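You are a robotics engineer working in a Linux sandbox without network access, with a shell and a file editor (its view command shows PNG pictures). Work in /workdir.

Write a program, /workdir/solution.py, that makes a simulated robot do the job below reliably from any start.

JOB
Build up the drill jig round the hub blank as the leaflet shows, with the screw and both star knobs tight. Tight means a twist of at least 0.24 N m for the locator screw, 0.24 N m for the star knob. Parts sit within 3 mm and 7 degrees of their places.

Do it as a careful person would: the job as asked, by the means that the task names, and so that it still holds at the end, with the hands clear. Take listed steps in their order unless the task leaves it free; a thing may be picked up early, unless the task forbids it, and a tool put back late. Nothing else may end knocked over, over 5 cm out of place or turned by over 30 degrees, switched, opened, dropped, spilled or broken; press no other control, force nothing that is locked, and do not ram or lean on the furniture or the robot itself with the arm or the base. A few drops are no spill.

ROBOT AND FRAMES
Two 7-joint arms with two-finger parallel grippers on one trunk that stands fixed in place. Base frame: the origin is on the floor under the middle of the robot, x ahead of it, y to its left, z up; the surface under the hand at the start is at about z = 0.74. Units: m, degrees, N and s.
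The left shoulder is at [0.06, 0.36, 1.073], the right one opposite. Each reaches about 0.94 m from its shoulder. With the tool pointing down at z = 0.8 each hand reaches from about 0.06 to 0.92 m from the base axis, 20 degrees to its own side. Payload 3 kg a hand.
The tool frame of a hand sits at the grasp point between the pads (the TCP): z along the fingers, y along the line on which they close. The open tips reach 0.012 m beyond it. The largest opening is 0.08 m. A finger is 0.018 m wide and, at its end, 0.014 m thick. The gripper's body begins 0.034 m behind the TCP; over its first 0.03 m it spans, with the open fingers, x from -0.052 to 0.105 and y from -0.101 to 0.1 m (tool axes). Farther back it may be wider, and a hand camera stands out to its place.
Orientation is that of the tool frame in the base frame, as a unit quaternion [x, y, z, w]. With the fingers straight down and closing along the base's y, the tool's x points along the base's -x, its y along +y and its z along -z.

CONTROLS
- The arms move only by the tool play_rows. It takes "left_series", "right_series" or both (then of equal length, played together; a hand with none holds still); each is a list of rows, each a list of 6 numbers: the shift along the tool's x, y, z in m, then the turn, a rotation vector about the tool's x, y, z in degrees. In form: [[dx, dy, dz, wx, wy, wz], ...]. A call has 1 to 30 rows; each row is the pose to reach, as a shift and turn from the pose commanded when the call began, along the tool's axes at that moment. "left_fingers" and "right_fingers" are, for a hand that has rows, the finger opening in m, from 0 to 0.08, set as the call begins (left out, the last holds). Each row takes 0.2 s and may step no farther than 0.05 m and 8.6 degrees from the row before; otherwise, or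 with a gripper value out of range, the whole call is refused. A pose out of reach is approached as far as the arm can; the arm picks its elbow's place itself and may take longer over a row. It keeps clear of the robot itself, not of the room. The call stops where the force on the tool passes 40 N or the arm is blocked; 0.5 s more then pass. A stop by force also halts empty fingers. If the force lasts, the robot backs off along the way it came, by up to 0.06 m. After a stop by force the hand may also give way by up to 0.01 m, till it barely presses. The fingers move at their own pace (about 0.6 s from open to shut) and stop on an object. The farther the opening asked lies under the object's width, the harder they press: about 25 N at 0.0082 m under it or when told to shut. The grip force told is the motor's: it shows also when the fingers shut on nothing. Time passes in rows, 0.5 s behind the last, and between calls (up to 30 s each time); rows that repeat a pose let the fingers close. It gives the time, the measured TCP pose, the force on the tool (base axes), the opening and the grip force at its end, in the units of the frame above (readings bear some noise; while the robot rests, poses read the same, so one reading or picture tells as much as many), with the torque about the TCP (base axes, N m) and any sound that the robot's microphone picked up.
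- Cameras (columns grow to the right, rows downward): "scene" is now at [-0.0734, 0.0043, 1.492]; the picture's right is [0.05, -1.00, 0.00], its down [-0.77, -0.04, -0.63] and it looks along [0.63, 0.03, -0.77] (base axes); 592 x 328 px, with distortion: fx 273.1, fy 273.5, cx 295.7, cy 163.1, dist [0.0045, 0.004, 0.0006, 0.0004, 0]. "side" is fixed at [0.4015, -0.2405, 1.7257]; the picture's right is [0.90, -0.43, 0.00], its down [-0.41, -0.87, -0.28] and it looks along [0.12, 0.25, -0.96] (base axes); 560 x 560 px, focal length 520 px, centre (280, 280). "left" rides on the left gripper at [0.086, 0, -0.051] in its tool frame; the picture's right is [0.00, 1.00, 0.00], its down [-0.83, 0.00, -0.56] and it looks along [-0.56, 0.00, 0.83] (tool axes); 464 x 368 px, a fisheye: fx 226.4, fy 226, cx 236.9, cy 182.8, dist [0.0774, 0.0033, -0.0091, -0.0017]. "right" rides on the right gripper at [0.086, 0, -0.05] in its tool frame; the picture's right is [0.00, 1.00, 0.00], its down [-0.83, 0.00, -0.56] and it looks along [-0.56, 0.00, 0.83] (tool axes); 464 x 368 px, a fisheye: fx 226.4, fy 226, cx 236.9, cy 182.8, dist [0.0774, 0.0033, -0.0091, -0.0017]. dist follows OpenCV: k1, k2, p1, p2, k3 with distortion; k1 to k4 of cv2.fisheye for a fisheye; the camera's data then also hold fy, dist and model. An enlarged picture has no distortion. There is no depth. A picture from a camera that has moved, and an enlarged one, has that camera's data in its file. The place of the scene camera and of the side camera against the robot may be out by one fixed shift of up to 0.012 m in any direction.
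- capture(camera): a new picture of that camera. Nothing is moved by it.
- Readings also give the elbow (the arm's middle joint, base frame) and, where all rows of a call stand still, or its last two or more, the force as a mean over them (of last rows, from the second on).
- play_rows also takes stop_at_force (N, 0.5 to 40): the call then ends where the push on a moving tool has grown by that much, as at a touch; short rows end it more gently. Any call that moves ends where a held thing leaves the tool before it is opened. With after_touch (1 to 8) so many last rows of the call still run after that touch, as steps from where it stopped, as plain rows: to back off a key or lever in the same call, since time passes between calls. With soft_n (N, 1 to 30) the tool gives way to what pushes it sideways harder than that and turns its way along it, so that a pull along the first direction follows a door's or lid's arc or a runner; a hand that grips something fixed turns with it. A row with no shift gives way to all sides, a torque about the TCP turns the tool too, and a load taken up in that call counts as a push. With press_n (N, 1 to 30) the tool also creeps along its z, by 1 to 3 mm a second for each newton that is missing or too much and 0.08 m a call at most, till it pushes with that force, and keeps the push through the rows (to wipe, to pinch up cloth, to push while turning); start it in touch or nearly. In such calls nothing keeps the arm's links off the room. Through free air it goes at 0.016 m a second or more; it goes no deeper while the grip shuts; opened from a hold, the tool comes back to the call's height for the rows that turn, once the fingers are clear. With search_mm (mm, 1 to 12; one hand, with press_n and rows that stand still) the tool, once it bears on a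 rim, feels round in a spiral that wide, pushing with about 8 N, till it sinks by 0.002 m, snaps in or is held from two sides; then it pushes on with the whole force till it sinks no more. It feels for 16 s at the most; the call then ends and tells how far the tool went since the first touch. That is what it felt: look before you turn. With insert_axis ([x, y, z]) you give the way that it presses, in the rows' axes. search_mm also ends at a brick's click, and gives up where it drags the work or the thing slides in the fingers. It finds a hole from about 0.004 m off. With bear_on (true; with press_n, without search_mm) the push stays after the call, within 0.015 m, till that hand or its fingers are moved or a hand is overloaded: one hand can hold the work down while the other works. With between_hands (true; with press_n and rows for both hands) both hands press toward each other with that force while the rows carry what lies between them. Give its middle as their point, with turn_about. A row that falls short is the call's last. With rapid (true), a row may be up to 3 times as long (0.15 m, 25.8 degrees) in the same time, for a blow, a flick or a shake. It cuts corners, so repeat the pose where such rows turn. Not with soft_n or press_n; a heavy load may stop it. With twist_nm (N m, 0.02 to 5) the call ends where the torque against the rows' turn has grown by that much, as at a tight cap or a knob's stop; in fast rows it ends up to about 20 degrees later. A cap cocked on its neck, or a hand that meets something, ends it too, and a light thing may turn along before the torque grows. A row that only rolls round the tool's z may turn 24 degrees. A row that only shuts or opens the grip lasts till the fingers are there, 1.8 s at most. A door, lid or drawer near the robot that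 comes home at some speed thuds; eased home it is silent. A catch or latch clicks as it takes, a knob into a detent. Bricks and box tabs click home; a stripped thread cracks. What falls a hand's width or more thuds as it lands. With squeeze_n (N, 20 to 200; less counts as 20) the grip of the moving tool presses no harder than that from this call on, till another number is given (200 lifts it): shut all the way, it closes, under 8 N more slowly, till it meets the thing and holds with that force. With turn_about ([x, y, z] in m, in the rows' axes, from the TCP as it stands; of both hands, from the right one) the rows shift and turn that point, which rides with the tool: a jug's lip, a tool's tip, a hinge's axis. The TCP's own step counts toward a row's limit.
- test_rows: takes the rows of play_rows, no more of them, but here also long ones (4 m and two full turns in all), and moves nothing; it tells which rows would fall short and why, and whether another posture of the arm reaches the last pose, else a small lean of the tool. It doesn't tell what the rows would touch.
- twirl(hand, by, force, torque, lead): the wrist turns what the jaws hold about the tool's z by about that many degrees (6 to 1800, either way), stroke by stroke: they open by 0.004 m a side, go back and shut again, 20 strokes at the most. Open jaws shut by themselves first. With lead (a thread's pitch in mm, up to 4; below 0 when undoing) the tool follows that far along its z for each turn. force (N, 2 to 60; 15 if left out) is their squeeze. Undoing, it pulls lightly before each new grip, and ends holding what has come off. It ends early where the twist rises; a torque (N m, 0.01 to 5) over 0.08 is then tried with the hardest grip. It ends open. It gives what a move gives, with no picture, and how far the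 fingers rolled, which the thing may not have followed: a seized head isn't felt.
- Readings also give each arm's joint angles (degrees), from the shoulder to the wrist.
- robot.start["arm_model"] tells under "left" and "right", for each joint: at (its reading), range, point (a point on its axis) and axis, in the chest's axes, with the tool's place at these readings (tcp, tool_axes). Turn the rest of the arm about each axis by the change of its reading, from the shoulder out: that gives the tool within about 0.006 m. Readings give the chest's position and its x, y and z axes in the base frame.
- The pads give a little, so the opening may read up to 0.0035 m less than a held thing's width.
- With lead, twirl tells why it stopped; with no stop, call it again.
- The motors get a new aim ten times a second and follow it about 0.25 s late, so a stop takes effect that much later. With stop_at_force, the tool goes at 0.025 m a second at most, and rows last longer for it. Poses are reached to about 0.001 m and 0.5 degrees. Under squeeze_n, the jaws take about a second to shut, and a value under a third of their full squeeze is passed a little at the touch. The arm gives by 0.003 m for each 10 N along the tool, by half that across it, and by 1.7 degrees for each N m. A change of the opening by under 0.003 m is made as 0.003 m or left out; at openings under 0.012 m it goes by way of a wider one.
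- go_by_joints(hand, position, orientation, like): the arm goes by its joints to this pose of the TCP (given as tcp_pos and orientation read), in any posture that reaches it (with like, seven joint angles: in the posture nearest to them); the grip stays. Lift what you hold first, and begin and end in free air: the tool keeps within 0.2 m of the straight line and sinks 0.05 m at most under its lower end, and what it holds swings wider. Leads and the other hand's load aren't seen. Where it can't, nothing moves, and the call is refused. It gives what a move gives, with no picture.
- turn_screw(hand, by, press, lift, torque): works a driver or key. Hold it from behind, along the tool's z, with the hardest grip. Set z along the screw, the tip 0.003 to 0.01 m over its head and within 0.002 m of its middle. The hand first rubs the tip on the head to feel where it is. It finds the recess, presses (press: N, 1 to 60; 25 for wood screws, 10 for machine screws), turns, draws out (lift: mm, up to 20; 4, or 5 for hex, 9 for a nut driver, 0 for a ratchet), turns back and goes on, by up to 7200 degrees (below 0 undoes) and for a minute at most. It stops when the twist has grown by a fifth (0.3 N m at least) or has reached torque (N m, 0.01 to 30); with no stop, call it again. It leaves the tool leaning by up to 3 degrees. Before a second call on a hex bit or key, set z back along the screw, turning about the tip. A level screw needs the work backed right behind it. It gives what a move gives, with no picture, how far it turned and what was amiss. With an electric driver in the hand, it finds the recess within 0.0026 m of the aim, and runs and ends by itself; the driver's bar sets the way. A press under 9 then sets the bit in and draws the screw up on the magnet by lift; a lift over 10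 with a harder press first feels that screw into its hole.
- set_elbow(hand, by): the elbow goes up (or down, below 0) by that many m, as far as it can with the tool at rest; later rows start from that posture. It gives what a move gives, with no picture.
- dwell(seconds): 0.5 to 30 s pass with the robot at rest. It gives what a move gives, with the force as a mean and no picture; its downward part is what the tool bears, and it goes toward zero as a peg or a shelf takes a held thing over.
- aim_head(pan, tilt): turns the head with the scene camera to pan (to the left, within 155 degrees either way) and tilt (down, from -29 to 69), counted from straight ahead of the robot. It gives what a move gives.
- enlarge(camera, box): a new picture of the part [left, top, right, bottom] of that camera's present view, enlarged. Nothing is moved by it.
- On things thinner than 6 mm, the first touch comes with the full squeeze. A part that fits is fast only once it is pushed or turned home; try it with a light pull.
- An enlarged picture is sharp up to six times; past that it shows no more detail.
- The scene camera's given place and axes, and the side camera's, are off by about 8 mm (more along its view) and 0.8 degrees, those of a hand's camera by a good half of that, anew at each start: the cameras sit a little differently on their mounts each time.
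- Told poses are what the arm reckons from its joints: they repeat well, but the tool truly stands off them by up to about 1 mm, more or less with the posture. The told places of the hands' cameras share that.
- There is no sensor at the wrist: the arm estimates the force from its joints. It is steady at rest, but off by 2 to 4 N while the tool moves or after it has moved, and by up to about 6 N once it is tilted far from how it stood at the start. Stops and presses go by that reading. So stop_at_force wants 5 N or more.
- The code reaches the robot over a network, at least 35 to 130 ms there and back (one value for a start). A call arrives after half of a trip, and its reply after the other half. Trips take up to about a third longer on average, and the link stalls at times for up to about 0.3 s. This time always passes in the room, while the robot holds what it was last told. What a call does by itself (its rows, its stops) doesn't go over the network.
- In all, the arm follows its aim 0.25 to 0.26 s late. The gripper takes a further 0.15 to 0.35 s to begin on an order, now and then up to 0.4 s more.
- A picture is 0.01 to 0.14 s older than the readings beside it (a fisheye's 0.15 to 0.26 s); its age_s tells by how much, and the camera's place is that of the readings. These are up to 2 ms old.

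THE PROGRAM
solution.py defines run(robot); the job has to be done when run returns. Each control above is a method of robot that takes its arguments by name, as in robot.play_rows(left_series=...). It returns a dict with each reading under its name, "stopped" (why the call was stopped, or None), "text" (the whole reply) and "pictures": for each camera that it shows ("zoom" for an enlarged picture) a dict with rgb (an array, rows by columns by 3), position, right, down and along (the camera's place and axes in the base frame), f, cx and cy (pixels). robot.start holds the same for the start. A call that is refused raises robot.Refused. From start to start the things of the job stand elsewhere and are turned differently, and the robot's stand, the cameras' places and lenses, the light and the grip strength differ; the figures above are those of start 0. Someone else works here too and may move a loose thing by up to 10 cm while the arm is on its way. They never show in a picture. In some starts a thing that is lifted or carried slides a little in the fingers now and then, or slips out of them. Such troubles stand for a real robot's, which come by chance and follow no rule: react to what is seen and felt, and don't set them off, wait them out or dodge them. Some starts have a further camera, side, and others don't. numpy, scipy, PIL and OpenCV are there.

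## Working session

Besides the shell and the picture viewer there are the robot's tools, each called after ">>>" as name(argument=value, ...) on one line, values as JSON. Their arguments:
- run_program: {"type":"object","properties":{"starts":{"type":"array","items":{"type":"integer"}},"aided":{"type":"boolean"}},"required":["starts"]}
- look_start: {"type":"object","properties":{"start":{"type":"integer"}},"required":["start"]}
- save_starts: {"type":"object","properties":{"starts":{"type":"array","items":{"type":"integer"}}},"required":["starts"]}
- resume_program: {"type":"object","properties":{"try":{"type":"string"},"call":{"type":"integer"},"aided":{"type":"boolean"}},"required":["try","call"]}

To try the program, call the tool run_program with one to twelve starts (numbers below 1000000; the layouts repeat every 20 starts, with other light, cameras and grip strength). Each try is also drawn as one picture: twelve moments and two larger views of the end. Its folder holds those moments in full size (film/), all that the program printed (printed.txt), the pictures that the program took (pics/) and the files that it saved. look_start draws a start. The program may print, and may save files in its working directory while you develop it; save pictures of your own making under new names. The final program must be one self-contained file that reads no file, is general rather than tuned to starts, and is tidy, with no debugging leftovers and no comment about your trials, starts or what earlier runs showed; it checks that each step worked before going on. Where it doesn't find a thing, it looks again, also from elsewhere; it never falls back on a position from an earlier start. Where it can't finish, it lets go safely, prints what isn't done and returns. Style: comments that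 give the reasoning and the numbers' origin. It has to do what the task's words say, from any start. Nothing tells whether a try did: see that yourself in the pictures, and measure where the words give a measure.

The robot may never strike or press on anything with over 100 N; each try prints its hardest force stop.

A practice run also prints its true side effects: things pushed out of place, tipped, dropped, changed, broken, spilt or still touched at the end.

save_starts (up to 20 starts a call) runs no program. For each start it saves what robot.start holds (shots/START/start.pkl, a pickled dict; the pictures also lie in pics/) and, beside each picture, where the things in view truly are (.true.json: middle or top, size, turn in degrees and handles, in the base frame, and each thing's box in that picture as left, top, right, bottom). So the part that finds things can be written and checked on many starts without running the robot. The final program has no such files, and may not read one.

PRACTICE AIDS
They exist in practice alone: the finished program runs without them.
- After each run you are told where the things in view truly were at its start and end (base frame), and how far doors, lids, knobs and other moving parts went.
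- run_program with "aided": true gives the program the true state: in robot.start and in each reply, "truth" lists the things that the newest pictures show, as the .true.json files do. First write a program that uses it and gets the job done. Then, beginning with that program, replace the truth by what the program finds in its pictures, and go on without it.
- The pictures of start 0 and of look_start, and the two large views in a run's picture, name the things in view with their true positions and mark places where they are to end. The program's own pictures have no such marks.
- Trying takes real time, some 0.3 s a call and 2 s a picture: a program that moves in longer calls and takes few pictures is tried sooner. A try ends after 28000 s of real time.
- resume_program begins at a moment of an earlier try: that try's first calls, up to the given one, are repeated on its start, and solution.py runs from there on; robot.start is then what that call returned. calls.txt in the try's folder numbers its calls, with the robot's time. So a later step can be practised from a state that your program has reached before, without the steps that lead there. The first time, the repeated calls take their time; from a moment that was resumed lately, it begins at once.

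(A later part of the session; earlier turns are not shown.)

```bash
cd /workdir && cat src/40_arm.py src/50_bench.py
```

```text
# ---------------------------------------------------------------------------
# One arm with its gripper and camera
# ---------------------------------------------------------------------------

class Trouble(Exception):
    """A step did not work as planned."""


def hand_axes(yaw, lean=np.zeros(3)):
    """The tool's axes: pointing down, turned by `yaw`, then leant by a level rotation vector."""
    return turn(lean) @ spin(yaw) @ DOWN


class Arm:
    def __init__(self, robot, side):
        self.robot, self.side = robot, side
        self.sign = 1 if side == "left" else -1
        self.model = robot.start["arm_model"][side]
        self.shoulder = np.add(robot.start["chest position"], self.model["point"][0])
        self.parking = Pose([0.35, self.sign * 0.5, 1.05], DOWN)  # clear of the work and of the other arm
        self.read(robot.start)
        self.aim = self.pose  # rows count from the pose last commanded
        self.held = None  # a Thing, with its pose in the tool frame
        self.ajar = 0.08  # the opening with which the fingers came to that thing
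        self.trusted = True  # false once the thing, held like this, has failed to go in
        self.lens_picture = robot.start["pictures"][side]
        self.told_mount = self.pose.inverse() @ told_camera(self.lens_picture)
        self.mount = Pose(np.zeros(3))  # the true camera in the frame of the told one

    def read(self, reply):
        self.pose = Pose(reply[self.side + "_tcp_pos"],
                         Rotation.from_quat(reply[self.side + "_orientation"]).as_matrix())
        self.opening = reply[self.side + "_width"]
        self.elbow = np.array(reply[self.side + "_elbow"])
        return reply

    def middle_yaw(self, pos):
        """The yaw at which the last joint (-209 to 119 degrees) is in the middle of its range."""
        return heading(pos - self.shoulder) - self.sign * 45

    def spare_reach(self, tool):
        """How much farther the elbow could stretch at this pose.

        The wrist's centre lies 0.21 behind the TCP and 0.088 beside the tool's
        axis, and gets at most 0.719 away from the shoulder.
        """
        shoulder = tool.into(self.shoulder) + [0, 0, 0.21]
        return 0.719 - np.hypot(length(shoulder[:2]) - 0.088, shoulder[2])

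    def cramped(self, places):
        """How much too near the shoulder a place is: within 0.3 the elbow is fully bent and has to swing out."""
        return np.maximum(0.3 - length((places - self.shoulder)[..., :2]), 0)

    def within_reach(self, tool):
        """The pose, drawn towards the shoulder or away from it as far as it has to be."""
        lacking = max(20 * MM - self.spare_reach(tool), 0) - self.cramped(tool.pos)
        return tool.moved(lacking * unit((self.shoulder - tool.pos) * [1, 1, 0]))

    def lift_elbow(self):
        """Left to itself the elbow drifts sideways, until the arm meets the robot's head."""
        outwards = unit((self.pose.out([0, 0, -0.21]) - self.shoulder) * [1, 1, 0])
        if abs(np.cross(outwards, self.elbow - self.shoulder)[2]) > 0.1 and not self.cramped(self.pose.pos):
            self.read(self.robot.set_elbow(hand=self.side, by=0.3))

    @property
    def parked(self):
        return self.aim.matches(self.parking, 20 * MM, 10)

    def coordinates(self, pose):
        """Place, lean and yaw. Going straight in these never winds the wrist through its stop."""
        lean = swing(-UP, pose.axis)
        middle = self.middle_yaw(pose.pos)
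        yaw = heading((lean.T @ pose.axes @ DOWN)[:, 0])
        return np.r_[pose.pos, turn_vector(lean), middle + wrap(yaw - middle)]

    def rows(self, poses):
        return [[*self.aim.into(pose.pos).tolist(), *turn_vector(self.aim.axes.T @ pose.axes).tolist()]
                for pose in poses]

    def play(self, poses, fingers=None, **options):
        options[self.side + "_series"] = self.rows(poses)
        if fingers is not None:
            options[self.side + "_fingers"] = float(np.clip(fingers, 0, 0.08))
        reply = self.read(self.robot.play_rows(**options))
        # The robot does not tell its commanded pose, and stops and feeling moves change it. So the
        # reckoned one is drawn towards the measured one: gently while the gap is no more than the
        # joints' sticking (under 1 mm and half a degree), else all the way.
        shift = self.pose.pos - poses[-1].pos
        twist = turn_vector(self.pose.axes @ poses[-1].axes.T)
        self.aim = poses[-1].nudged(np.r_[shift * (1 if length(shift) > MM else 0.35),
                                          np.radians(twist) * (1 if length(twist) > 0.6 else 0.35)])
        return reply

    def work(self, control, **options):
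        """Runs one of the robot's own routines, which leaves the hand where it ends."""
        reply = self.read(control(hand=self.side, **options))
        self.aim = self.pose
        return reply

    def path(self, start, goal, stride):
        """Rows from start to goal that speed up and slow down over two rows each."""
        first, change = self.coordinates(start), self.coordinates(goal) - self.coordinates(start)
        upright = max(length(first[3:6]), length(first[3:6] + change[3:6])) < 1
        if upright and length(change[:3]) < MM:
            turning = abs(change[6]) / 20  # a pure roll may take 24 degrees a row, any other turn 8.6
        else:
            turning = (length(change[3:6]) + abs(change[6])) / 8.2
        need = max(length(change[:3]) / stride, turning)
        paces = np.ones(max(1, int(np.ceil(need))))
        if length(change[:3]) > 20 * MM and stride > 10 * MM:
            paces = np.r_[0.4, paces[1:], 0.45, 0.15]
        places = first + np.cumsum(paces / paces.sum())[:, None] * change
        return [Pose(place[:3], hand_axes(place[6], place[3:6])) for place in places]

    def go(self, *goals, stride=0.048, rest=0, fingers=None, **options):
        """Moves through the goals, each a pose or a list of rows; gives why it was stopped, or None."""
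        poses = []
        for goal in goals:
            start = poses[-1] if poses else self.aim
            if isinstance(goal, list):
                poses += goal
            elif goal is goals[-1] and not poses or not start.matches(goal):
                poses += self.path(start, goal, stride)
        poses += poses[-1:] * rest
        while poses:
            # A call takes 30 rows, and a rotation vector is unique below half a turn only.
            near = [length(turn_vector(self.aim.axes.T @ pose.axes)) < 150 for pose in poses[:30]]
            count = (near + [False]).index(False)
            stopped = self.play(poses[:count], fingers, **options)["stopped"]
            if stopped or not self.pose.matches(poses[count - 1], 8 * MM, 4):
                return stopped or "the pose is out of reach"
            poses, fingers = poses[count:], None
        return None

    def move(self, *goals, **options):
        """A move through free air."""
        stopped = self.go(*goals, **options)
        if stopped:
            raise Trouble(f"the {self.side} arm was stopped: {stopped}")

    def gap_to(self, goal):
        return length(self.pose.pos - goal.pos)

    def settle(self, goal):
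        """A short move, repeated until the joints' sticking has left less than 0.4 mm sideways."""
        for _ in range(3):
            self.move(goal, stride=2 * MM, rest=1)
            if length((self.pose.pos - goal.pos)[:2]) < 0.4 * MM:
                return

    def search(self):
        """Has the robot feel round for the hole that the held thing has just missed."""
        self.play([self.aim] * 2, press_n=10, search_mm=3)
        self.aim = self.pose

    def set_fingers(self, opening):
        self.play([self.aim], fingers=opening)

    def seize(self, part, grip):
        """Shuts the fingers on a part that stands between them."""
        hold = self.pose.inverse() @ part.pose
        hold.pos[1] = grip.tool.inverse().pos[1]  # the pads centre it
        self.set_fingers(0)
        self.held, self.ajar, self.trusted = Thing(part.shape, hold), grip.opening, True
        if not -3.5 * MM < self.opening - grip.width < 2 * MM:  # the pads give by up to 3.5 mm
            self.let_go()
            raise Trouble(f"the fingers did not close on the {part.shape.name}")

    def holds(self):
        return self.opening > 2 * MM

    def check_hold(self):
        if not self.holds():
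            raise Trouble(f"the {self.held.shape.name} has slipped out of the fingers")

    def let_go(self):
        self.set_fingers(self.ajar)
        self.held = None

    def tool_for(self, pose):
        """The tool's pose that brings the held thing to this one."""
        return pose @ self.held.pose.inverse()

    def see_held(self):
        """Measures the held thing again, as it may have slid down or turned between the pads."""
        self.check_hold()
        shape, hold = self.held
        views = [self.look(self.pose.out(self.held.middle), max(2 * shape.radius, shape.height) + 40 * MM)]
        fits = []
        # One view cannot tell a shift along its ray, so a freer fit has to match clearly better.
        for slide, sway, handicap in ((0, 0, 0), (7 * MM, 0, 0.05), (7 * MM, 24, 0.2)):
            poses = [self.pose @ Pose(np.zeros(3), turn([0, pitch, 0])) @ hold for pitch in steps(sway, 3)]
            pose = search(views, shape, poses, -(steps(slide, 0.5 * MM) + 0.8 * slide)[:, None] * UP, 0.6 * MM)
            pose = refine(views, shape, pose, deviations(0.5 * MM, 0.5 * MM + slide / 7, shape.sway + sway / 12, 2))
            fits.append((match(views, shape, pose) - handicap, pose))
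        pose = self.pose.inverse() @ max(fits, key=lambda fit: fit[0])[1]
        if shape is KEY:  # it keeps the lean that it had in its block, which only its tip shows well
            poses = [self.pose @ Pose(np.zeros(3), turn([0, pitch, 0])) @ pose for pitch in steps(6, 0.25)]
            pose = search(views, TIP, poses, steps(1.5 * MM, 0.25 * MM)[:, None] * self.pose.axes[:, 1], 0.4 * MM)
            if match(views, TIP, pose, 0.4 * MM) > 0.62:  # else it stands before something black
                self.held.pose = self.pose.inverse() @ pose
        elif pose.axis @ hold.axis > np.cos(np.radians(1.5)):  # too small a tilt to be told on a short part
            self.held.pose = Pose(pose.pos, swing(pose.axis, hold.axis) @ pose.axes)
        else:
            self.held.pose = pose

    def look(self, point, span):
        """An enlarged picture, `span` wide at the point."""
        lens = Lens(self.lens_picture, self.pose @ self.told_mount @ self.mount)
        half = np.clip(span / 2 / lens.pixel_size(point), 36, 180)  # 36: it is sharp up to six times
        centre = np.clip(lens.project(np.array(point)), half, lens.size - half)
        return self.enlarge(np.r_[centre - half, centre + half].round().astype(int).tolist())

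    def enlarge(self, box):
        picture = self.robot.enlarge(camera=self.side, box=box)["pictures"]["zoom"]
        return View(picture, self.side, self.mount, self.pose, self.opening)


# ---------------------------------------------------------------------------
# What is where on the bench
# ---------------------------------------------------------------------------

TRAY = 15 * MM  # the height of the wooden tray beside the jig
SIGHTED = 0.3  # the least likeness of a part in the wide views of a survey
# Ranges of warmth, greenness and lightness against the bench top (see View.colours).
PAINTS = {
    "bench": ((-0.1, -0.06, -1.2), (0.06, 0.06, 0.6)),
    "steel": ((0.09, -0.06, -0.25), (0.36, 0.07, 9)),
    "black": ((0.04, -0.1, -9), (0.36, 0.04, -0.2)),
    "blue": ((-9, -0.1, -9), (-0.18, 0.1, 9)),
    "brass": ((0.5, 0.15, -9), (9, 9, 9)),
    "red": ((0.5, -9, -9), (9, -0.18, 9)),
    "yellow": ((0.8, 0.3, -9), (9, 9, 9)),
    "green": ((-9, 0.12, -9), (0.5, 9, 9)),
    "wood": ((0.45, -0.1, -9), (1.4, 0.22, 9)),
}


def painted(colours, paint):
    low, high = PAINTS[paint]
    return ((colours > low) & (colours < high)).all(-1)


def blobs(views, paint, height, smallest, largest):
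    """Places, at this height, of the patches of a paint whose width lies between the bounds."""
    places = []
    for view in views:
        mask = cv2.morphologyEx(painted(view.colours, paint).astype(np.uint8), cv2.MORPH_OPEN, np.ones((3, 3)))
        _, _, stats, centres = cv2.connectedComponentsWithStats(mask)
        for stat, place in zip(stats[1:], view.on_level(centres[1:], height)):
            width = np.sqrt(stat[cv2.CC_STAT_AREA] * 4 / np.pi) * view.pixel_size(place)
            if smallest < width < largest and all(length(place - other) > smallest / 2 for other in places):
                places.append(place)
    return places


def paint_share(views, paint, points, own=None):
    """The share of the points that have this paint; up to half of them may be hidden without loss."""
    hits = [painted(sample(view.colours, view.project(points)), paint)[view.shows(points, own)] for view in views]
    return np.concatenate(hits).sum() / max(sum(map(len, hits)), len(points) * len(views) / 2)


class Thing:
    """A shape at the place where it was last seen or put."""

    def __init__(self, shape, pose):
        self.shape, self.pose = shape, pose

    def __iter__(self):
        return iter((self.shape, self.pose))

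    @property
    def middle(self):
        return self.pose.out(UP * self.shape.height / 2)

    @property
    def upright(self):
        return self.pose.tilt < 1

    def skin(self):
        return self.pose.out(self.shape.skin)

    def top(self):
        """The uppermost point of its skin in each 4 mm cell of the bench."""
        skin = self.skin()
        skin = skin[np.argsort(-skin[:, 2])]
        return skin[np.unique(np.round(skin[:, :2] / (4 * MM)), axis=0, return_index=True)[1]]

    def clashes(self, other):
        """Whether a fifth of it lies in or under the other, which is right only for a part upright in a bore."""
        if self.upright and self.shape is not other.shape:
            return False
        return other.shape.hides(other.pose.into(self.skin()), other.pose.into(self.middle + UP)).mean() > 0.2

    def gap_to(self, point):
        """How far the point is from it, seen from above."""
        return length((self.skin() - point)[:, :2]).min()


def in_stretch(places, base):
    """Whether places belong to this job's stretch of the bench, not to a neighbour's."""
    offsets = (places - base)[..., :2]
    return ((offsets > (-0.35, -0.48)) & (offsets < (0.27, 0.4))).all(-1)


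def nearest_views(views, points):
    """Up to four views of the points, all by one arm: the two arms disagree by up to 3 mm."""
    views = sorted((view for view in views if view.shows(points).all()), key=lambda view: view.pixel_size(points[0]))
    return max(([view for view in views[:5] if view.side == side][:4] for side in ("left", "right")), key=len)


def likeness(views, part):
    """How well a part matches the views, in its edges and in the paint of its top: shiny sides mirror the bench."""
    colour = min(paint_share(views, part.shape.paint, part.top(), part.shape) / 0.6, 1)
    return match(views, *part, 0.7 * MM) * colour * afloat(*part)


def best_fit(views, shape, poses):
    """The pose that matches the views best, as (likeness, Thing)."""
    return max(((likeness(views, Thing(shape, pose)), Thing(shape, pose)) for pose in poses), key=lambda fit: fit[0])


def still_there(views, part):
    seeing = nearest_views(views, part.middle[None])
    if not seeing:
        return False
    pose = locate(seeing, *part, 4 * MM, deviations(2 * MM, 2 * MM, 0.01, 2))[0]
    return likeness(seeing, Thing(part.shape, pose)) > SIGHTED


def sightings(views, shape, wanted):
    """Where the shape seems to stand upright, as (likeness, Thing)."""
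    for floor, ground in ((TABLE, "bench"), (TABLE + 5 * MM, "wood")):  # in the tray's holes, or on card
        for place in blobs(views, shape.paint, floor + shape.heart[2], 0.8 * shape.radius, 4.5 * shape.radius):
            pose = Pose(place - shape.heart)
            seeing = nearest_views(views, pose.out([UP * shape.height / 2, UP * shape.height]))
            # The leaflet's drawings look like parts, but they have no such floor round them.
            around = pose.out(ring(shape.radius + 8 * MM, 0)[0])
            if seeing and wanted(pose.pos) and paint_share(seeing, ground, around) > 0.15:
                pose = locate(seeing, shape, pose, 12 * MM, deviations(5 * MM, 2 * MM, 0.01, 10), shape.search_yaws)[0]
                yield likeness(seeing, Thing(shape, pose)), Thing(shape, pose)


def identify(views, missing, known, inside):
    """Finds those of the missing shapes that stand upright: the best sightings that no other thing explains."""
    def vacant(place):
        return inside(place) and all(thing.gap_to(place) > 6 * MM for thing in [*known, *found])

    found, missing = [], list(missing)
    for large in (True, False):  # large things go first, since their bores and knobs look like small parts
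        options = [option for shape in dict.fromkeys(missing) if (shape.radius > 30 * MM) == large
                   for option in sightings(views, shape, vacant)]
        for score, thing in sorted(options, key=lambda option: -option[0]):
            if score > SIGHTED and thing.shape in missing and vacant(thing.pose.pos):
                found.append(thing)
                missing.remove(thing.shape)
    return found


def likely_places(views, shape, bench, known):
    """Where a fallen thing's heart may be: close over the known things, where many views show its paint."""
    places = np.stack([bench.area.points(TABLE + height) for height in np.arange(4, 120, 4) * MM])
    votes = looks = 0
    for view in views:
        pixels = view.project(places)
        votes = votes + sample(painted(view.colours, shape.paint).astype(np.float32), pixels)[..., 0]
        looks = looks + view.inside(pixels)
    cells, relief = shape.radius / bench.area.cell, bench.relief(known)
    share = ndimage.gaussian_filter(votes / np.maximum(looks, 2), (0, cells / 2.5, cells / 2.5))
    ceiling = ndimage.maximum_filter(relief * bench.own, int(2 * cells)) + max(shape.heart[2] + 6 * MM, shape.radius)
    share *= bench.own & (relief - 6 * MM < places[..., 2]) & (places[..., 2] < ceiling)
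    # By itself a thing makes a peak in the share; on something of its own paint it makes none.
    return places[(share > 0.6) | (share > 0.3) & (share > 0.85 * ndimage.maximum_filter(share, int(cells) + 2))]


def guesses(views, shape, places, hint):
    """Poses of a thing that may lie anyhow: good matches from the hint outwards, then the best of the rest."""
    doubtful = []
    while len(places):
        nearest = places[length((places - hint)[:, :2]).argmin()]
        near = length((places - nearest)[:, :2]) < 30 * MM + shape.radius
        clump, places = places[near][::max(int(shape.radius / (12 * MM)), 1)], places[~near]
        seeing = nearest_views(views, clump.mean(0, keepdims=True))
        if len(seeing) > 1:
            score, part = best_fit(seeing, shape, tumble(seeing, shape, clump, max(shape.radius / 16, 2 * MM)))
            if score > 0.5:
                yield part
            elif score > 0.2:
                doubtful.append((score, part))
    yield from (part for _, part in sorted(doubtful, key=lambda fit: -fit[0]))


def reconcile(views, shape, pose, tilt):
    """Refines a pose while each camera may stand up to 2 mm beside its told place; as (likeness, Thing)."""
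    for slack in (1.2 * MM, 0.8 * MM, 0.6 * MM):
        shifts = [steps(2 * MM, 0.25 * MM)[:, None] * view.pose.axes[:, 0] for view in views]
        moved = [view.moved(-way[agreement([view], shape, pose, way, slack).argmax()])
                 for view, way in zip(views, shifts)]
        pose = refine(moved, shape, pose, deviations(2 * MM, 2 * MM, tilt, 4), slack)
    return likeness(moved, Thing(shape, pose)), Thing(shape, pose)


def close_fit(views, guess, floor):
    """How a guessed thing really lies, from close views of it, as (likeness, Thing)."""
    shape, poses = guess.shape, [guess.pose]
    step = 2 * MM if shape.radius < 30 * MM else 4 * MM
    around = grid(*[steps(8 * MM, step)] * 3)
    for view in views:  # each by itself, since they disagree a little
        across = grid(*[steps(8 * MM, step / 2)] * 2, [0]) @ view.pose.axes.T
        poses += itertools.islice(tumble([view], shape, guess.pose.out(shape.heart) + across, step / 2), 3)
    poses = [search(views, shape, [pose], around, 2 * MM) for pose in poses]
    score, part = max((reconcile(views, shape, pose, 6) for pose in poses), key=lambda fit: fit[0])
    if part.pose.tilt < 15:  # a small tilt is more often the fit's error than a fact
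        upright = reconcile(views, shape, part.pose.turned(turn_vector(swing(part.pose.axis, UP)), shape.heart), 0.01)
        part = upright[1] if upright[0] > score - 0.08 else part
    part.pose = part.pose.raised(max(floor - part.skin()[:, 2].min(), 0))
    return score, part


class Bench:
    """A map of the bare bench top, and of the room that the things left unnamed may take up."""

    def __init__(self, views, middle, things):
        def share(test):
            return sum(test(colours) & seen for colours, seen in maps) / np.maximum(sum(seen for _, seen in maps), 1)

        self.area = area = Area(middle - [0.45, 0.55, 0], middle + [0.3, 0.5, 0], 4 * MM)
        maps = [view.from_above(view.colours, area, TABLE) for view in views]
        # Taller things hide the bench beside them in most views, so a third of the votes is enough.
        bare = share(lambda colours: painted(colours, "bench")) > 0.3
        beside = np.broadcast_to(bare.mean(0) < 0.1, area.shape)  # beyond the bench's side edge
        floor = ~np.maximum.accumulate(bare.mean(1, keepdims=True) > 0.4)  # before its front edge
        wood = ndimage.binary_opening(share(lambda colours: painted(colours, "wood")) > 0.5, np.ones((3, 3))) & ~beside
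        if beside.any():  # the next bench is known by the colour that it has just beyond the seam
            strip = beside & (ndimage.distance_transform_edt(beside) * area.cell < 60 * MM)
            tint = np.median(np.vstack([colours[seen & strip] for colours, seen in maps]), 0)
            bare |= beside & (share(lambda colours: (abs(colours - tint) < (0.15, 0.06, 0.5)).all(-1)) > 0.3)
        named = self.footprints(thing for thing in things if thing.shape is not KEY) & ~wood
        taken = ndimage.binary_opening(~(bare | floor | named), np.ones((4, 4)))
        # The tallest block is 40 mm high. What reaches farther than 60 mm from the bare bench
        # belongs to a neighbour's job, or is a leaflet that leans back by 21 degrees or more.
        remote = ndimage.distance_transform_edt(taken) * area.cell > 60 * MM
        heights = np.where(beside | remote & ~wood, 0.15, np.where(wood, TRAY, 41 * MM)) * taken
        labels = ndimage.label(ndimage.binary_opening(taken & ~wood & ~beside, np.ones((3, 3))))[0]
        leaflets = np.isin(labels, labels[remote]) & (labels > 0)
        ramps = np.cumsum(leaflets, 0) * area.cell / np.tan(np.radians(21))
        heights[leaflets] = np.minimum(ramps[leaflets], 0.27)
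        self.own = in_stretch(area.points(TABLE), middle) & ~floor & ~leaflets & ~(taken & beside)
        self.bare = ~taken & ~floor & ~beside
        self.heights, self.tops = heights, area.points(TABLE + heights)[heights > 0]

    def bears(self, place):
        return self.own[self.area.cells(place)]

    def relief(self, things):
        """The level of what is uppermost in each cell."""
        levels = TABLE + self.heights
        for skin in (thing.skin() for thing in things):
            np.maximum.at(levels, self.area.cells(skin), skin[:, 2])
        return levels

    def footprints(self, things):
        covered = np.zeros(self.area.shape, bool)
        for thing in things:
            covered[self.area.cells(thing.skin())] = True
        return ndimage.binary_dilation(covered, np.ones((5, 5)))

    def free_spots(self, things, wanted):
        """Among the wanted places, those with the most bare bench round them."""
        room = ndimage.distance_transform_edt(self.bare & ~self.footprints(things))[::5, ::5]
        places = self.area.points(TABLE)[::5, ::5]
        room = np.minimum(room * wanted(places) * self.area.cell, 0.1)
        places = places[room >= 0.8 * room.max()]
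        return places[::-(-len(places) // 10)]  # ten at most

    def rule_out(self, place):
        self.bare &= length((self.area.points(TABLE) - place)[..., :2]) > 30 * MM
```

```bash
cd /workdir && sed -n 1,350p src/60_job.py
```

```text
# ---------------------------------------------------------------------------
# The leaflet's steps, and the ways to take hold of a part
# ---------------------------------------------------------------------------

TRAVEL = TABLE + 0.245  # at this TCP height the hand's body passes over the 0.27 high leaflet
WIDE_VIEW = [100, 0, 374, 274]  # the part of a hand camera's picture that shows the bench below it
PAD = grid([-9, 9], [0], [-7, 12]) * MM  # the corners of a finger's pad in the tool frame
DOUBTFUL, CERTAIN = 0.4, 0.52  # likenesses of a part in close views
TIGHT = 0.45  # N m: the 0.24 asked for, plus the 0.2 by which the wrist's torque reading may be off


class Step(Thing):
    """A part in its seat, which is given in the frame of the jig's base or of the key's block.

    `host` is the step whose part guides it in, `entry` how far over its seat it first meets
    that part, and `thread` how far over its seat it has to be turned from, by `lead` mm a turn.
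    """

    def __init__(self, shape, place=(0, 0), height=0, host=None, entry=0, thread=0, lead=0):
        self.shape, self.seat, self.host = shape, Pose([*place[:2], height * MM]), host
        self.entry, self.thread, self.lead = entry * MM, thread * MM, lead
        self.ground, self.frame = host.ground if host else self, None
        self.yaws = shape.seat_yaws

    @property
    def pose(self):
        return self.ground.frame @ self.seat

    @pose.setter
    def pose(self, seen):
        self.ground.frame = Pose(seen.pos, spin(seen.yaw)) @ self.seat.inverse()

    def has_caught(self, part):
        """Whether a part stands on this step's thread."""
        offset = part.pose.pos - self.pose.pos
        in_line = part.shape is self.shape and part.upright and length(offset[:2]) < 10 * MM
        return self.lead and in_line and -5 * MM < offset[2] < self.thread + 2 * MM


def leaflet_steps():
    """The steps in the leaflet's order; the heights (mm) were measured by touch."""
    base, middle = Step(BASE), (0, 0)
    locator = Step(LOCATOR, middle, 17, base, entry=3)
    plate = Step(PLATE, middle, 62, base, entry=24.4)
    return [base, locator,
            Step(SCREW, middle, 8.7, locator, entry=35.3, thread=6.3, lead=1.25),
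            *(Step(BUTTON, hole, 11, base, entry=9) for hole in BASE.holes),
            Step(HUB, middle, 29.5, base, entry=14.5),
            *(Step(SLEEVE, stud, 20, base, entry=66.4) for stud in BASE.studs),
            plate,
            *(Step(KNOB, stud, 74, plate, entry=12.4, thread=11, lead=1.5) for stud in BASE.studs),
            *(Step(LARGE_BUSH, hole, 62, plate, entry=12) for hole in PLATE.large_holes),
            *(Step(SMALL_BUSH, hole, 62, plate, entry=12) for hole in PLATE.small_holes)]


class Grip(NamedTuple):
    """A way to take a part."""
    tool: Pose  # in the part's frame
    width: float  # of the part between the pads
    opening: float  # of the fingers on their way to it
    handicap: float  # in the units of Job.cost


def grasps(shape, pitch=0):
    """The usual grips, from the part's top. Pitched, the hand stays higher by what its tips' corners dip."""
    angle = np.radians(pitch)
    place = UP * (shape.grip + (12 * np.cos(angle) + 9 * abs(np.sin(angle)) - 12) * MM)
    return [Grip(Pose(place, hand_axes(yaw) @ turn([0, pitch, 0])), shape.width, shape.opening, abs(pitch) / 10)
            for yaw in shape.grip_yaws]


def pinch(shape, tool):
    """The grip on what lies between the pads at this pose, or None if it would not be firm."""
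    local = tool.into(shape.skin)
    beyond = (abs(local[:, ::2] - PAD.mean(0)[::2]) - np.ptp(PAD, axis=0)[::2] / 2).max(1)
    near = local[beyond < 1.5 * MM, 1]  # by so much the part may lie otherwise than seen
    if not len(near):
        return None
    touches = [local[(beyond < 0) & (abs(local[:, 1] - side) < 0.5 * MM)] for side in (near.min(), near.max())]
    contact = min(np.ptp(touch, axis=0).max() if len(touch) else 0 for touch in touches)
    tool, width = tool.moved(tool.axes[:, 1] * (near.min() + near.max()) / 2), np.ptp(near)
    if contact < 2.5 * MM or width > 0.068 or clearance(tool, width, shape.skin) < 0.3 * MM:
        return None
    return Grip(tool, width, width + 10 * MM, max(8 - contact / MM, 0) / 3)


def pinches(part):
    """The grips on a fallen part's side or ends, with the closing line within 33 degrees of level."""
    shape, up = part.shape, part.pose.axes[2]
    closings = [way for way in (*(level(1, yaw) for yaw in shape.pinch_yaws(up)), UP, -UP) if abs(way @ up) < 0.55]
    for closing, pitch in itertools.product(closings, Shape.pitches):
        ahead = unit(closing * (closing @ up) - up)
        axes = np.column_stack([np.cross(closing, ahead), closing, ahead]) @ turn([0, pitch, 0])
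        # On a thin part the hand stays back, by 9 mm at most, so that its tips clear the bench.
        for spot, back in itertools.product(shape.pinch_spots, np.arange(0, 10, 3) * MM):
            tool = Pose(spot - back * axes[:, 2], axes)
            grip = not by_top(tool) and pinch(shape, tool)
            if grip:
                slant = abs(pitch) / 10 + 4 * abs(closing @ up)
                yield grip._replace(handicap=grip.handicap + slant + back / 0.004 + length(spot - shape.heart) / 0.04)


def by_top(hold):
    """Whether a part is held from its top, so that the hand can stand it upright."""
    return hold.tilt > 148


def ready(hold):
    """Whether a part is held straight from its top, as fitting it needs."""
    return hold.tilt > 174


def passable(shape, hold):
    """Whether the other hand can take a part by its top, with its tips 3 mm short of these pads."""
    top_is_free = hold.tilt < 96 and hold.axis[0] < 0.1 and abs(hold.axis[1]) < 0.1  # of the body and the camera
    return top_is_free and hold.into(PAD)[:, 2].max() < shape.grip - 15 * MM


def clearance(tool, opening, points):
    """The least gap between the points and the hand on its way along its axis to this pose."""
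    local = tool.into(points)
    local = local[(local[:, 2] < 11.5 * MM) & (length(local[:, :2]) < 0.13), None]
    low, high = hand_boxes(opening).transpose(1, 0, 2)
    gaps = np.maximum(low - local, local - high)
    gaps[..., 2] = local[..., 2] - high[:, 2]
    return gaps.max(2).min(initial=1.0)


def blind(tool, points):
    """Whether points stand between the TCP and the hand's camera, 86 mm beside and 51 mm behind it."""
    x, y, z = tool.into(points).T
    return ((abs(y) < 10 * MM) & (0 < x) & (x < 86 * MM) & (z < 5 * MM - 0.6 * x)).any()


def backed_off(tool, distance):
    """Back along the tool's axis, but straight up where it leans only to right a held part."""
    return tool.moved(distance * (UP if tool.tilt > 174 else -tool.axis))


def overhead(tool, height=TRAVEL):
    """The pose at travelling height from which the hand comes straight to this one."""
    return backed_off(tool, max(height - tool.pos[2], 0) / max(-tool.axis[2], 0.5))


# ---------------------------------------------------------------------------
# The job
# ---------------------------------------------------------------------------

class Job:
    def __init__(self, robot):
        self.robot = robot
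        self.arms = [Arm(robot, "left"), Arm(robot, "right")]
        self.steps = leaflet_steps()
        self.base, self.done = self.steps[0], self.steps[:1]  # the base is there from the start
        self.rack = Step(KEY, host=Step(BLOCK), entry=32.5)
        self.rack.yaws = (0,)  # the key goes back the way it stood
        self.bench = None
        self.loose = []  # the key and the parts that are not yet built in
        self.lost = None  # a part that has to be sought, where it was last known to be
        self.surveys = 0
        self.headroom = 0  # how much higher than the map asks things are carried
        self.bumps = []  # poses of the tool at which something went wrong
        self.tasks = [("find the jig's base", self.find_jig), ("find the parts", self.find_parts),
                      ("make room round the jig", self.make_room)]
        for step in self.steps[1:]:
            self.tasks.append((f"fit the {step.shape.name}", self.fit, step))
            if step.shape is SCREW:
                self.tasks += [("tighten the locator screw", self.tighten, step), ("put the key back", self.return_key)]

    @property
    def floor(self):
        """The bench top's height as measured."""
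        return self.base.pose.pos[2]

    def missing(self):
        """The shapes of the things that are neither built in nor known to lie on the bench."""
        shapes = [KEY] + [step.shape for step in self.steps if step not in self.done]
        for part in self.loose:
            shapes.remove(part.shape)
        return shapes

    def next_step(self, shape):
        """The step that needs a thing of this shape next; the key is needed at the base."""
        return next((step for step in self.steps[len(self.done):] if step.shape is shape), self.base)

    # -- Moving about -------------------------------------------------------

    def other(self, arm):
        return self.arms[arm is self.arms[0]]

    def park(self, arm):
        if not arm.parked:
            arm.move(overhead(arm.aim), arm.parking)
            arm.lift_elbow()

    def travel(self, arm, goal, fingers=None):
        """Up, across and down to the goal, with the other arm out of the way."""
        self.park(self.other(arm))
        arm.move(overhead(arm.aim), overhead(goal), goal, rest=1, fingers=fingers)
        arm.lift_elbow()

    def passing_height(self, arm, tool):
        """The least height at which the hand and its load pass everything at this place by 12 mm."""
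        load = Thing(arm.held.shape, tool @ arm.held.pose)
        skin, points = load.skin(), self.obstacles(self.done + self.loose, tool.pos)
        span = length((skin - load.middle)[:, :2]).max() + 16 * MM
        below = points[length((points - load.middle)[:, :2]) < span, 2].max(initial=TABLE + 5 * MM)
        tool = tool.raised(max(below - skin[:, 2].min(), TABLE - lowest(tool, arm.opening)) + 12 * MM)
        while tool.pos[2] < TRAVEL and clearance(tool, arm.opening, points) < 12 * MM:
            tool = tool.raised(8 * MM)
        return min(tool.pos[2] + self.headroom, max(tool.pos[2], TRAVEL))

    def carry(self, arm, goal):
        """Travels slowly and as low as things allow: what slips out from high up may bounce off the bench."""
        self.park(self.other(arm))
        start = arm.aim.at_height(max(arm.aim.pos[2], self.passing_height(arm, arm.aim)))
        tools = [start, *arm.path(start, goal, 20 * MM)]
        heights = np.array([self.passing_height(arm, tool) for tool in tools])
        heights[-1] = max(heights[-1], goal.pos[2])
        rows = np.arange(len(tools))
        heights = (heights - 25 * MM * abs(rows[:, None] - rows)).max(1)  # it climbs 25 mm a row at most
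        tools = [tool.at_height(height) for tool, height in zip(tools, heights)]
        stopped = arm.go(tools[0], tools[1:], goal, stride=20 * MM, rest=1)
        if stopped:
            self.headroom += 40 * MM * arm.holds()  # unless the load is gone, it has met something unmapped
            raise Trouble(f"the {arm.side} arm was stopped: {stopped}")
        arm.lift_elbow()

    def obstacles(self, things, place):
        points = np.vstack([self.bench.tops, *(thing.skin() for thing in things)])
        return points[length((points - place)[:, :2]) < 0.22]

    def cost(self, arm, tool, opening, points):
        """How awkward a pose is; one unit counts like a millimetre less room for the hand."""
        wrist = abs(arm.coordinates(tool)[6] - arm.middle_yaw(tool.pos))
        spare = min(arm.spare_reach(tool), arm.spare_reach(overhead(tool)))
        if wrist > 150 or spare < 10 * MM or tool.tilt < 130 or lowest(tool, opening) < self.floor + MM:
            return np.inf
        tight = max(10 - clearance(tool, opening, points) / MM, 0)
        if tight > 10 and clearance(backed_off(tool, 70 * MM), opening, points) < 0:
            return np.inf  # up to there the hand moves fast, and not by feel
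        bumps = sum(tool.matches(bump, 30 * MM, 35) for bump in self.bumps)
        reach = max(3 - spare / 0.03, 0) + max(arm.cramped(tool.pos), arm.cramped(overhead(tool).pos)) / 0.015
        return tight + max(tight - 6, 0) + wrist / 60 + reach + 15 * bumps

    # -- Looking round ------------------------------------------------------

    def find_jig(self):
        """Finds the base by its green recess, then calibrates both hand cameras on it."""
        arm = self.arms[0]
        for lookout in ((0.55, 0.03), (0.55, -0.12), (0.55, 0.2), (0.68, 0.03), (0.45, 0.03)):
            self.travel(arm, Pose([*lookout, 1.05], DOWN))
            views = [arm.enlarge(WIDE_VIEW)]
            fits = [locate(views, BASE, Pose([*place[:2], TABLE]), 9 * MM, deviations(5 * MM, 8 * MM, 0.3, 4),
                           steps(90, 4) + half_turn)
                    for place in blobs(views, "green", TABLE + 18 * MM, 10 * MM, 35 * MM) for half_turn in (0, 180)]
            pose, fit = max(fits, key=lambda option: option[1], default=(None, 0))
            if fit > 0.45:
                self.base.pose = pose
                if all(self.calibrate(each) for each in self.arms[::-1]):
                    return
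        raise Trouble("the jig's base was not found")

    def calibrate(self, arm):
        """Views the base from six sides, which tells how the camera really sits on the hand."""
        base, views, fits = self.base.pose, [], []
        for yaw, back, height, lean in ((20, 0.04, 0.15, 0), (-60, 0.04, 0.15, 0), (-150, 0.04, 0.15, 0),
                                        (-90, 0, 0.17, -20), (-90, 0.02, 0.17, 22), (-30, 0, 0.22, 0)):
            axes = hand_axes(arm.sign * yaw)
            goal = arm.within_reach(Pose(base.pos + UP * height - back * axes[:, 0], axes @ turn([0, lean, 0])))
            if views:
                arm.move(goal, rest=1)
            else:
                self.travel(arm, goal)
            views.append(arm.look(base.pos + UP * 0.03, 0.22))
            fits.append(locate(views[-1:], BASE, base, 20 * MM, deviations(10 * MM, 8 * MM, 0.5, 3))[0])
        mount, base, error = fit_mount(views, fits, base)
        if error < 0.7 * MM:
            arm.mount, self.base.pose = mount, base
        return error < 0.7 * MM

    def survey(self):
        """Pictures the whole bench, each time from other places."""
        middle = self.base.pose.pos + level(0.03, 137 * self.surveys) * (self.surveys > 0)
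        self.surveys += 1
        views = []
        for arm in sorted(self.arms, key=lambda arm: abs(arm.aim.pos[1])):
            near, far = (0.02, 0.21) if arm.sign > 0 else (-0.14, -0.33)
            for ahead, left in ((0.05, near), (0.05, far), (-0.09, far), (-0.09, near), (-0.23, near), (-0.23, far)):
                self.travel(arm, arm.within_reach(overhead(Pose(middle + [ahead, left, 0], DOWN))), fingers=0.08)
                views.append(arm.enlarge(WIDE_VIEW))
                views[-1].blockers = self.done[1:]
        return views

    def find_parts(self):
        base = self.base.pose.pos
        for _ in range(3):
            views = self.survey()
            self.loose += identify(views, self.missing(), self.done + self.loose, lambda place: in_stretch(place, base))
            if not self.missing():
                break
        self.bench = Bench(views, base, self.done + self.loose)

    def examine(self, guess):
        """Views a guessed part from four sides; gives (likeness, Thing) for what is really there."""
        shape, heart = guess.shape, guess.pose.out(guess.shape.heart)
        arm, views = min(self.arms, key=lambda arm: length(arm.shoulder - heart)), []
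        for yaw in (50, 0, -55, -110):
            axes = hand_axes(arm.sign * yaw)
            self.travel(arm, arm.within_reach(overhead(Pose(heart + 0.06 * axes[:, 0], axes))), fingers=0.08)
            views.append(arm.look(heart, 2 * length(shape.skin - shape.heart).max() + 40 * MM))
            views[-1].blockers = self.done + self.loose
        return close_fit(views, guess, self.floor)

    def seek(self, views, lost):
        """Examines the places where the survey suggests a lost part; gives it, or None."""
        shape, known = lost.shape, self.done + self.loose
        seat = self.next_step(shape)
        in_seat = [Thing(*seat)] if seat.shape is shape and seat.gap_to(lost.middle) < 40 * MM else []
        fallen = guesses(views, shape, likely_places(views, shape, self.bench, known), lost.middle)
        hints = itertools.chain(identify(views, [shape], known, self.bench.bears), in_seat, fallen)
        best, found = DOUBTFUL, None
        for guess in itertools.islice((guess for guess in hints if not any(map(guess.clashes, known))), 7):
            fit, part = self.examine(guess)
            if fit > best and not any(map(part.clashes, known)):
                best, found = fit, part
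            if best > CERTAIN:
                break
        return found

    def find_lost(self):
        """Surveys the bench anew, for the lost part and for whatever else is no longer where it was."""
        views, shape = self.survey(), self.lost.shape
        self.loose = [part for part in self.loose if still_there(views, part)]
        while shape in self.missing() and (part := self.seek(views, self.lost)):
            self.loose.append(part)
        others = [other for other in self.missing() if other is not shape]
        self.loose += identify(views, others, self.done + self.loose, self.bench.bears)
        if not any(part.shape is shape for part in self.loose):
            raise Trouble(f"the {shape.name} is not found")
        self.lost = None

    def see_host(self, views, host, reach):
        """Brings the jig's or the block's pose up to date from the part that the next one goes into."""
        # Tightening can turn the base on the bench; the round locator shows nothing of that.
        yaws = (0,) if host.shape is LOCATOR else steps(1.5 * reach / MM, 1.5)
        pose, fit = locate(views, host.shape, host.pose, reach, deviations(3 * MM, 2 * MM, 0.2, 1), yaws)
        if fit > 0.45:
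            host.pose = pose
        return fit > 0.45
```

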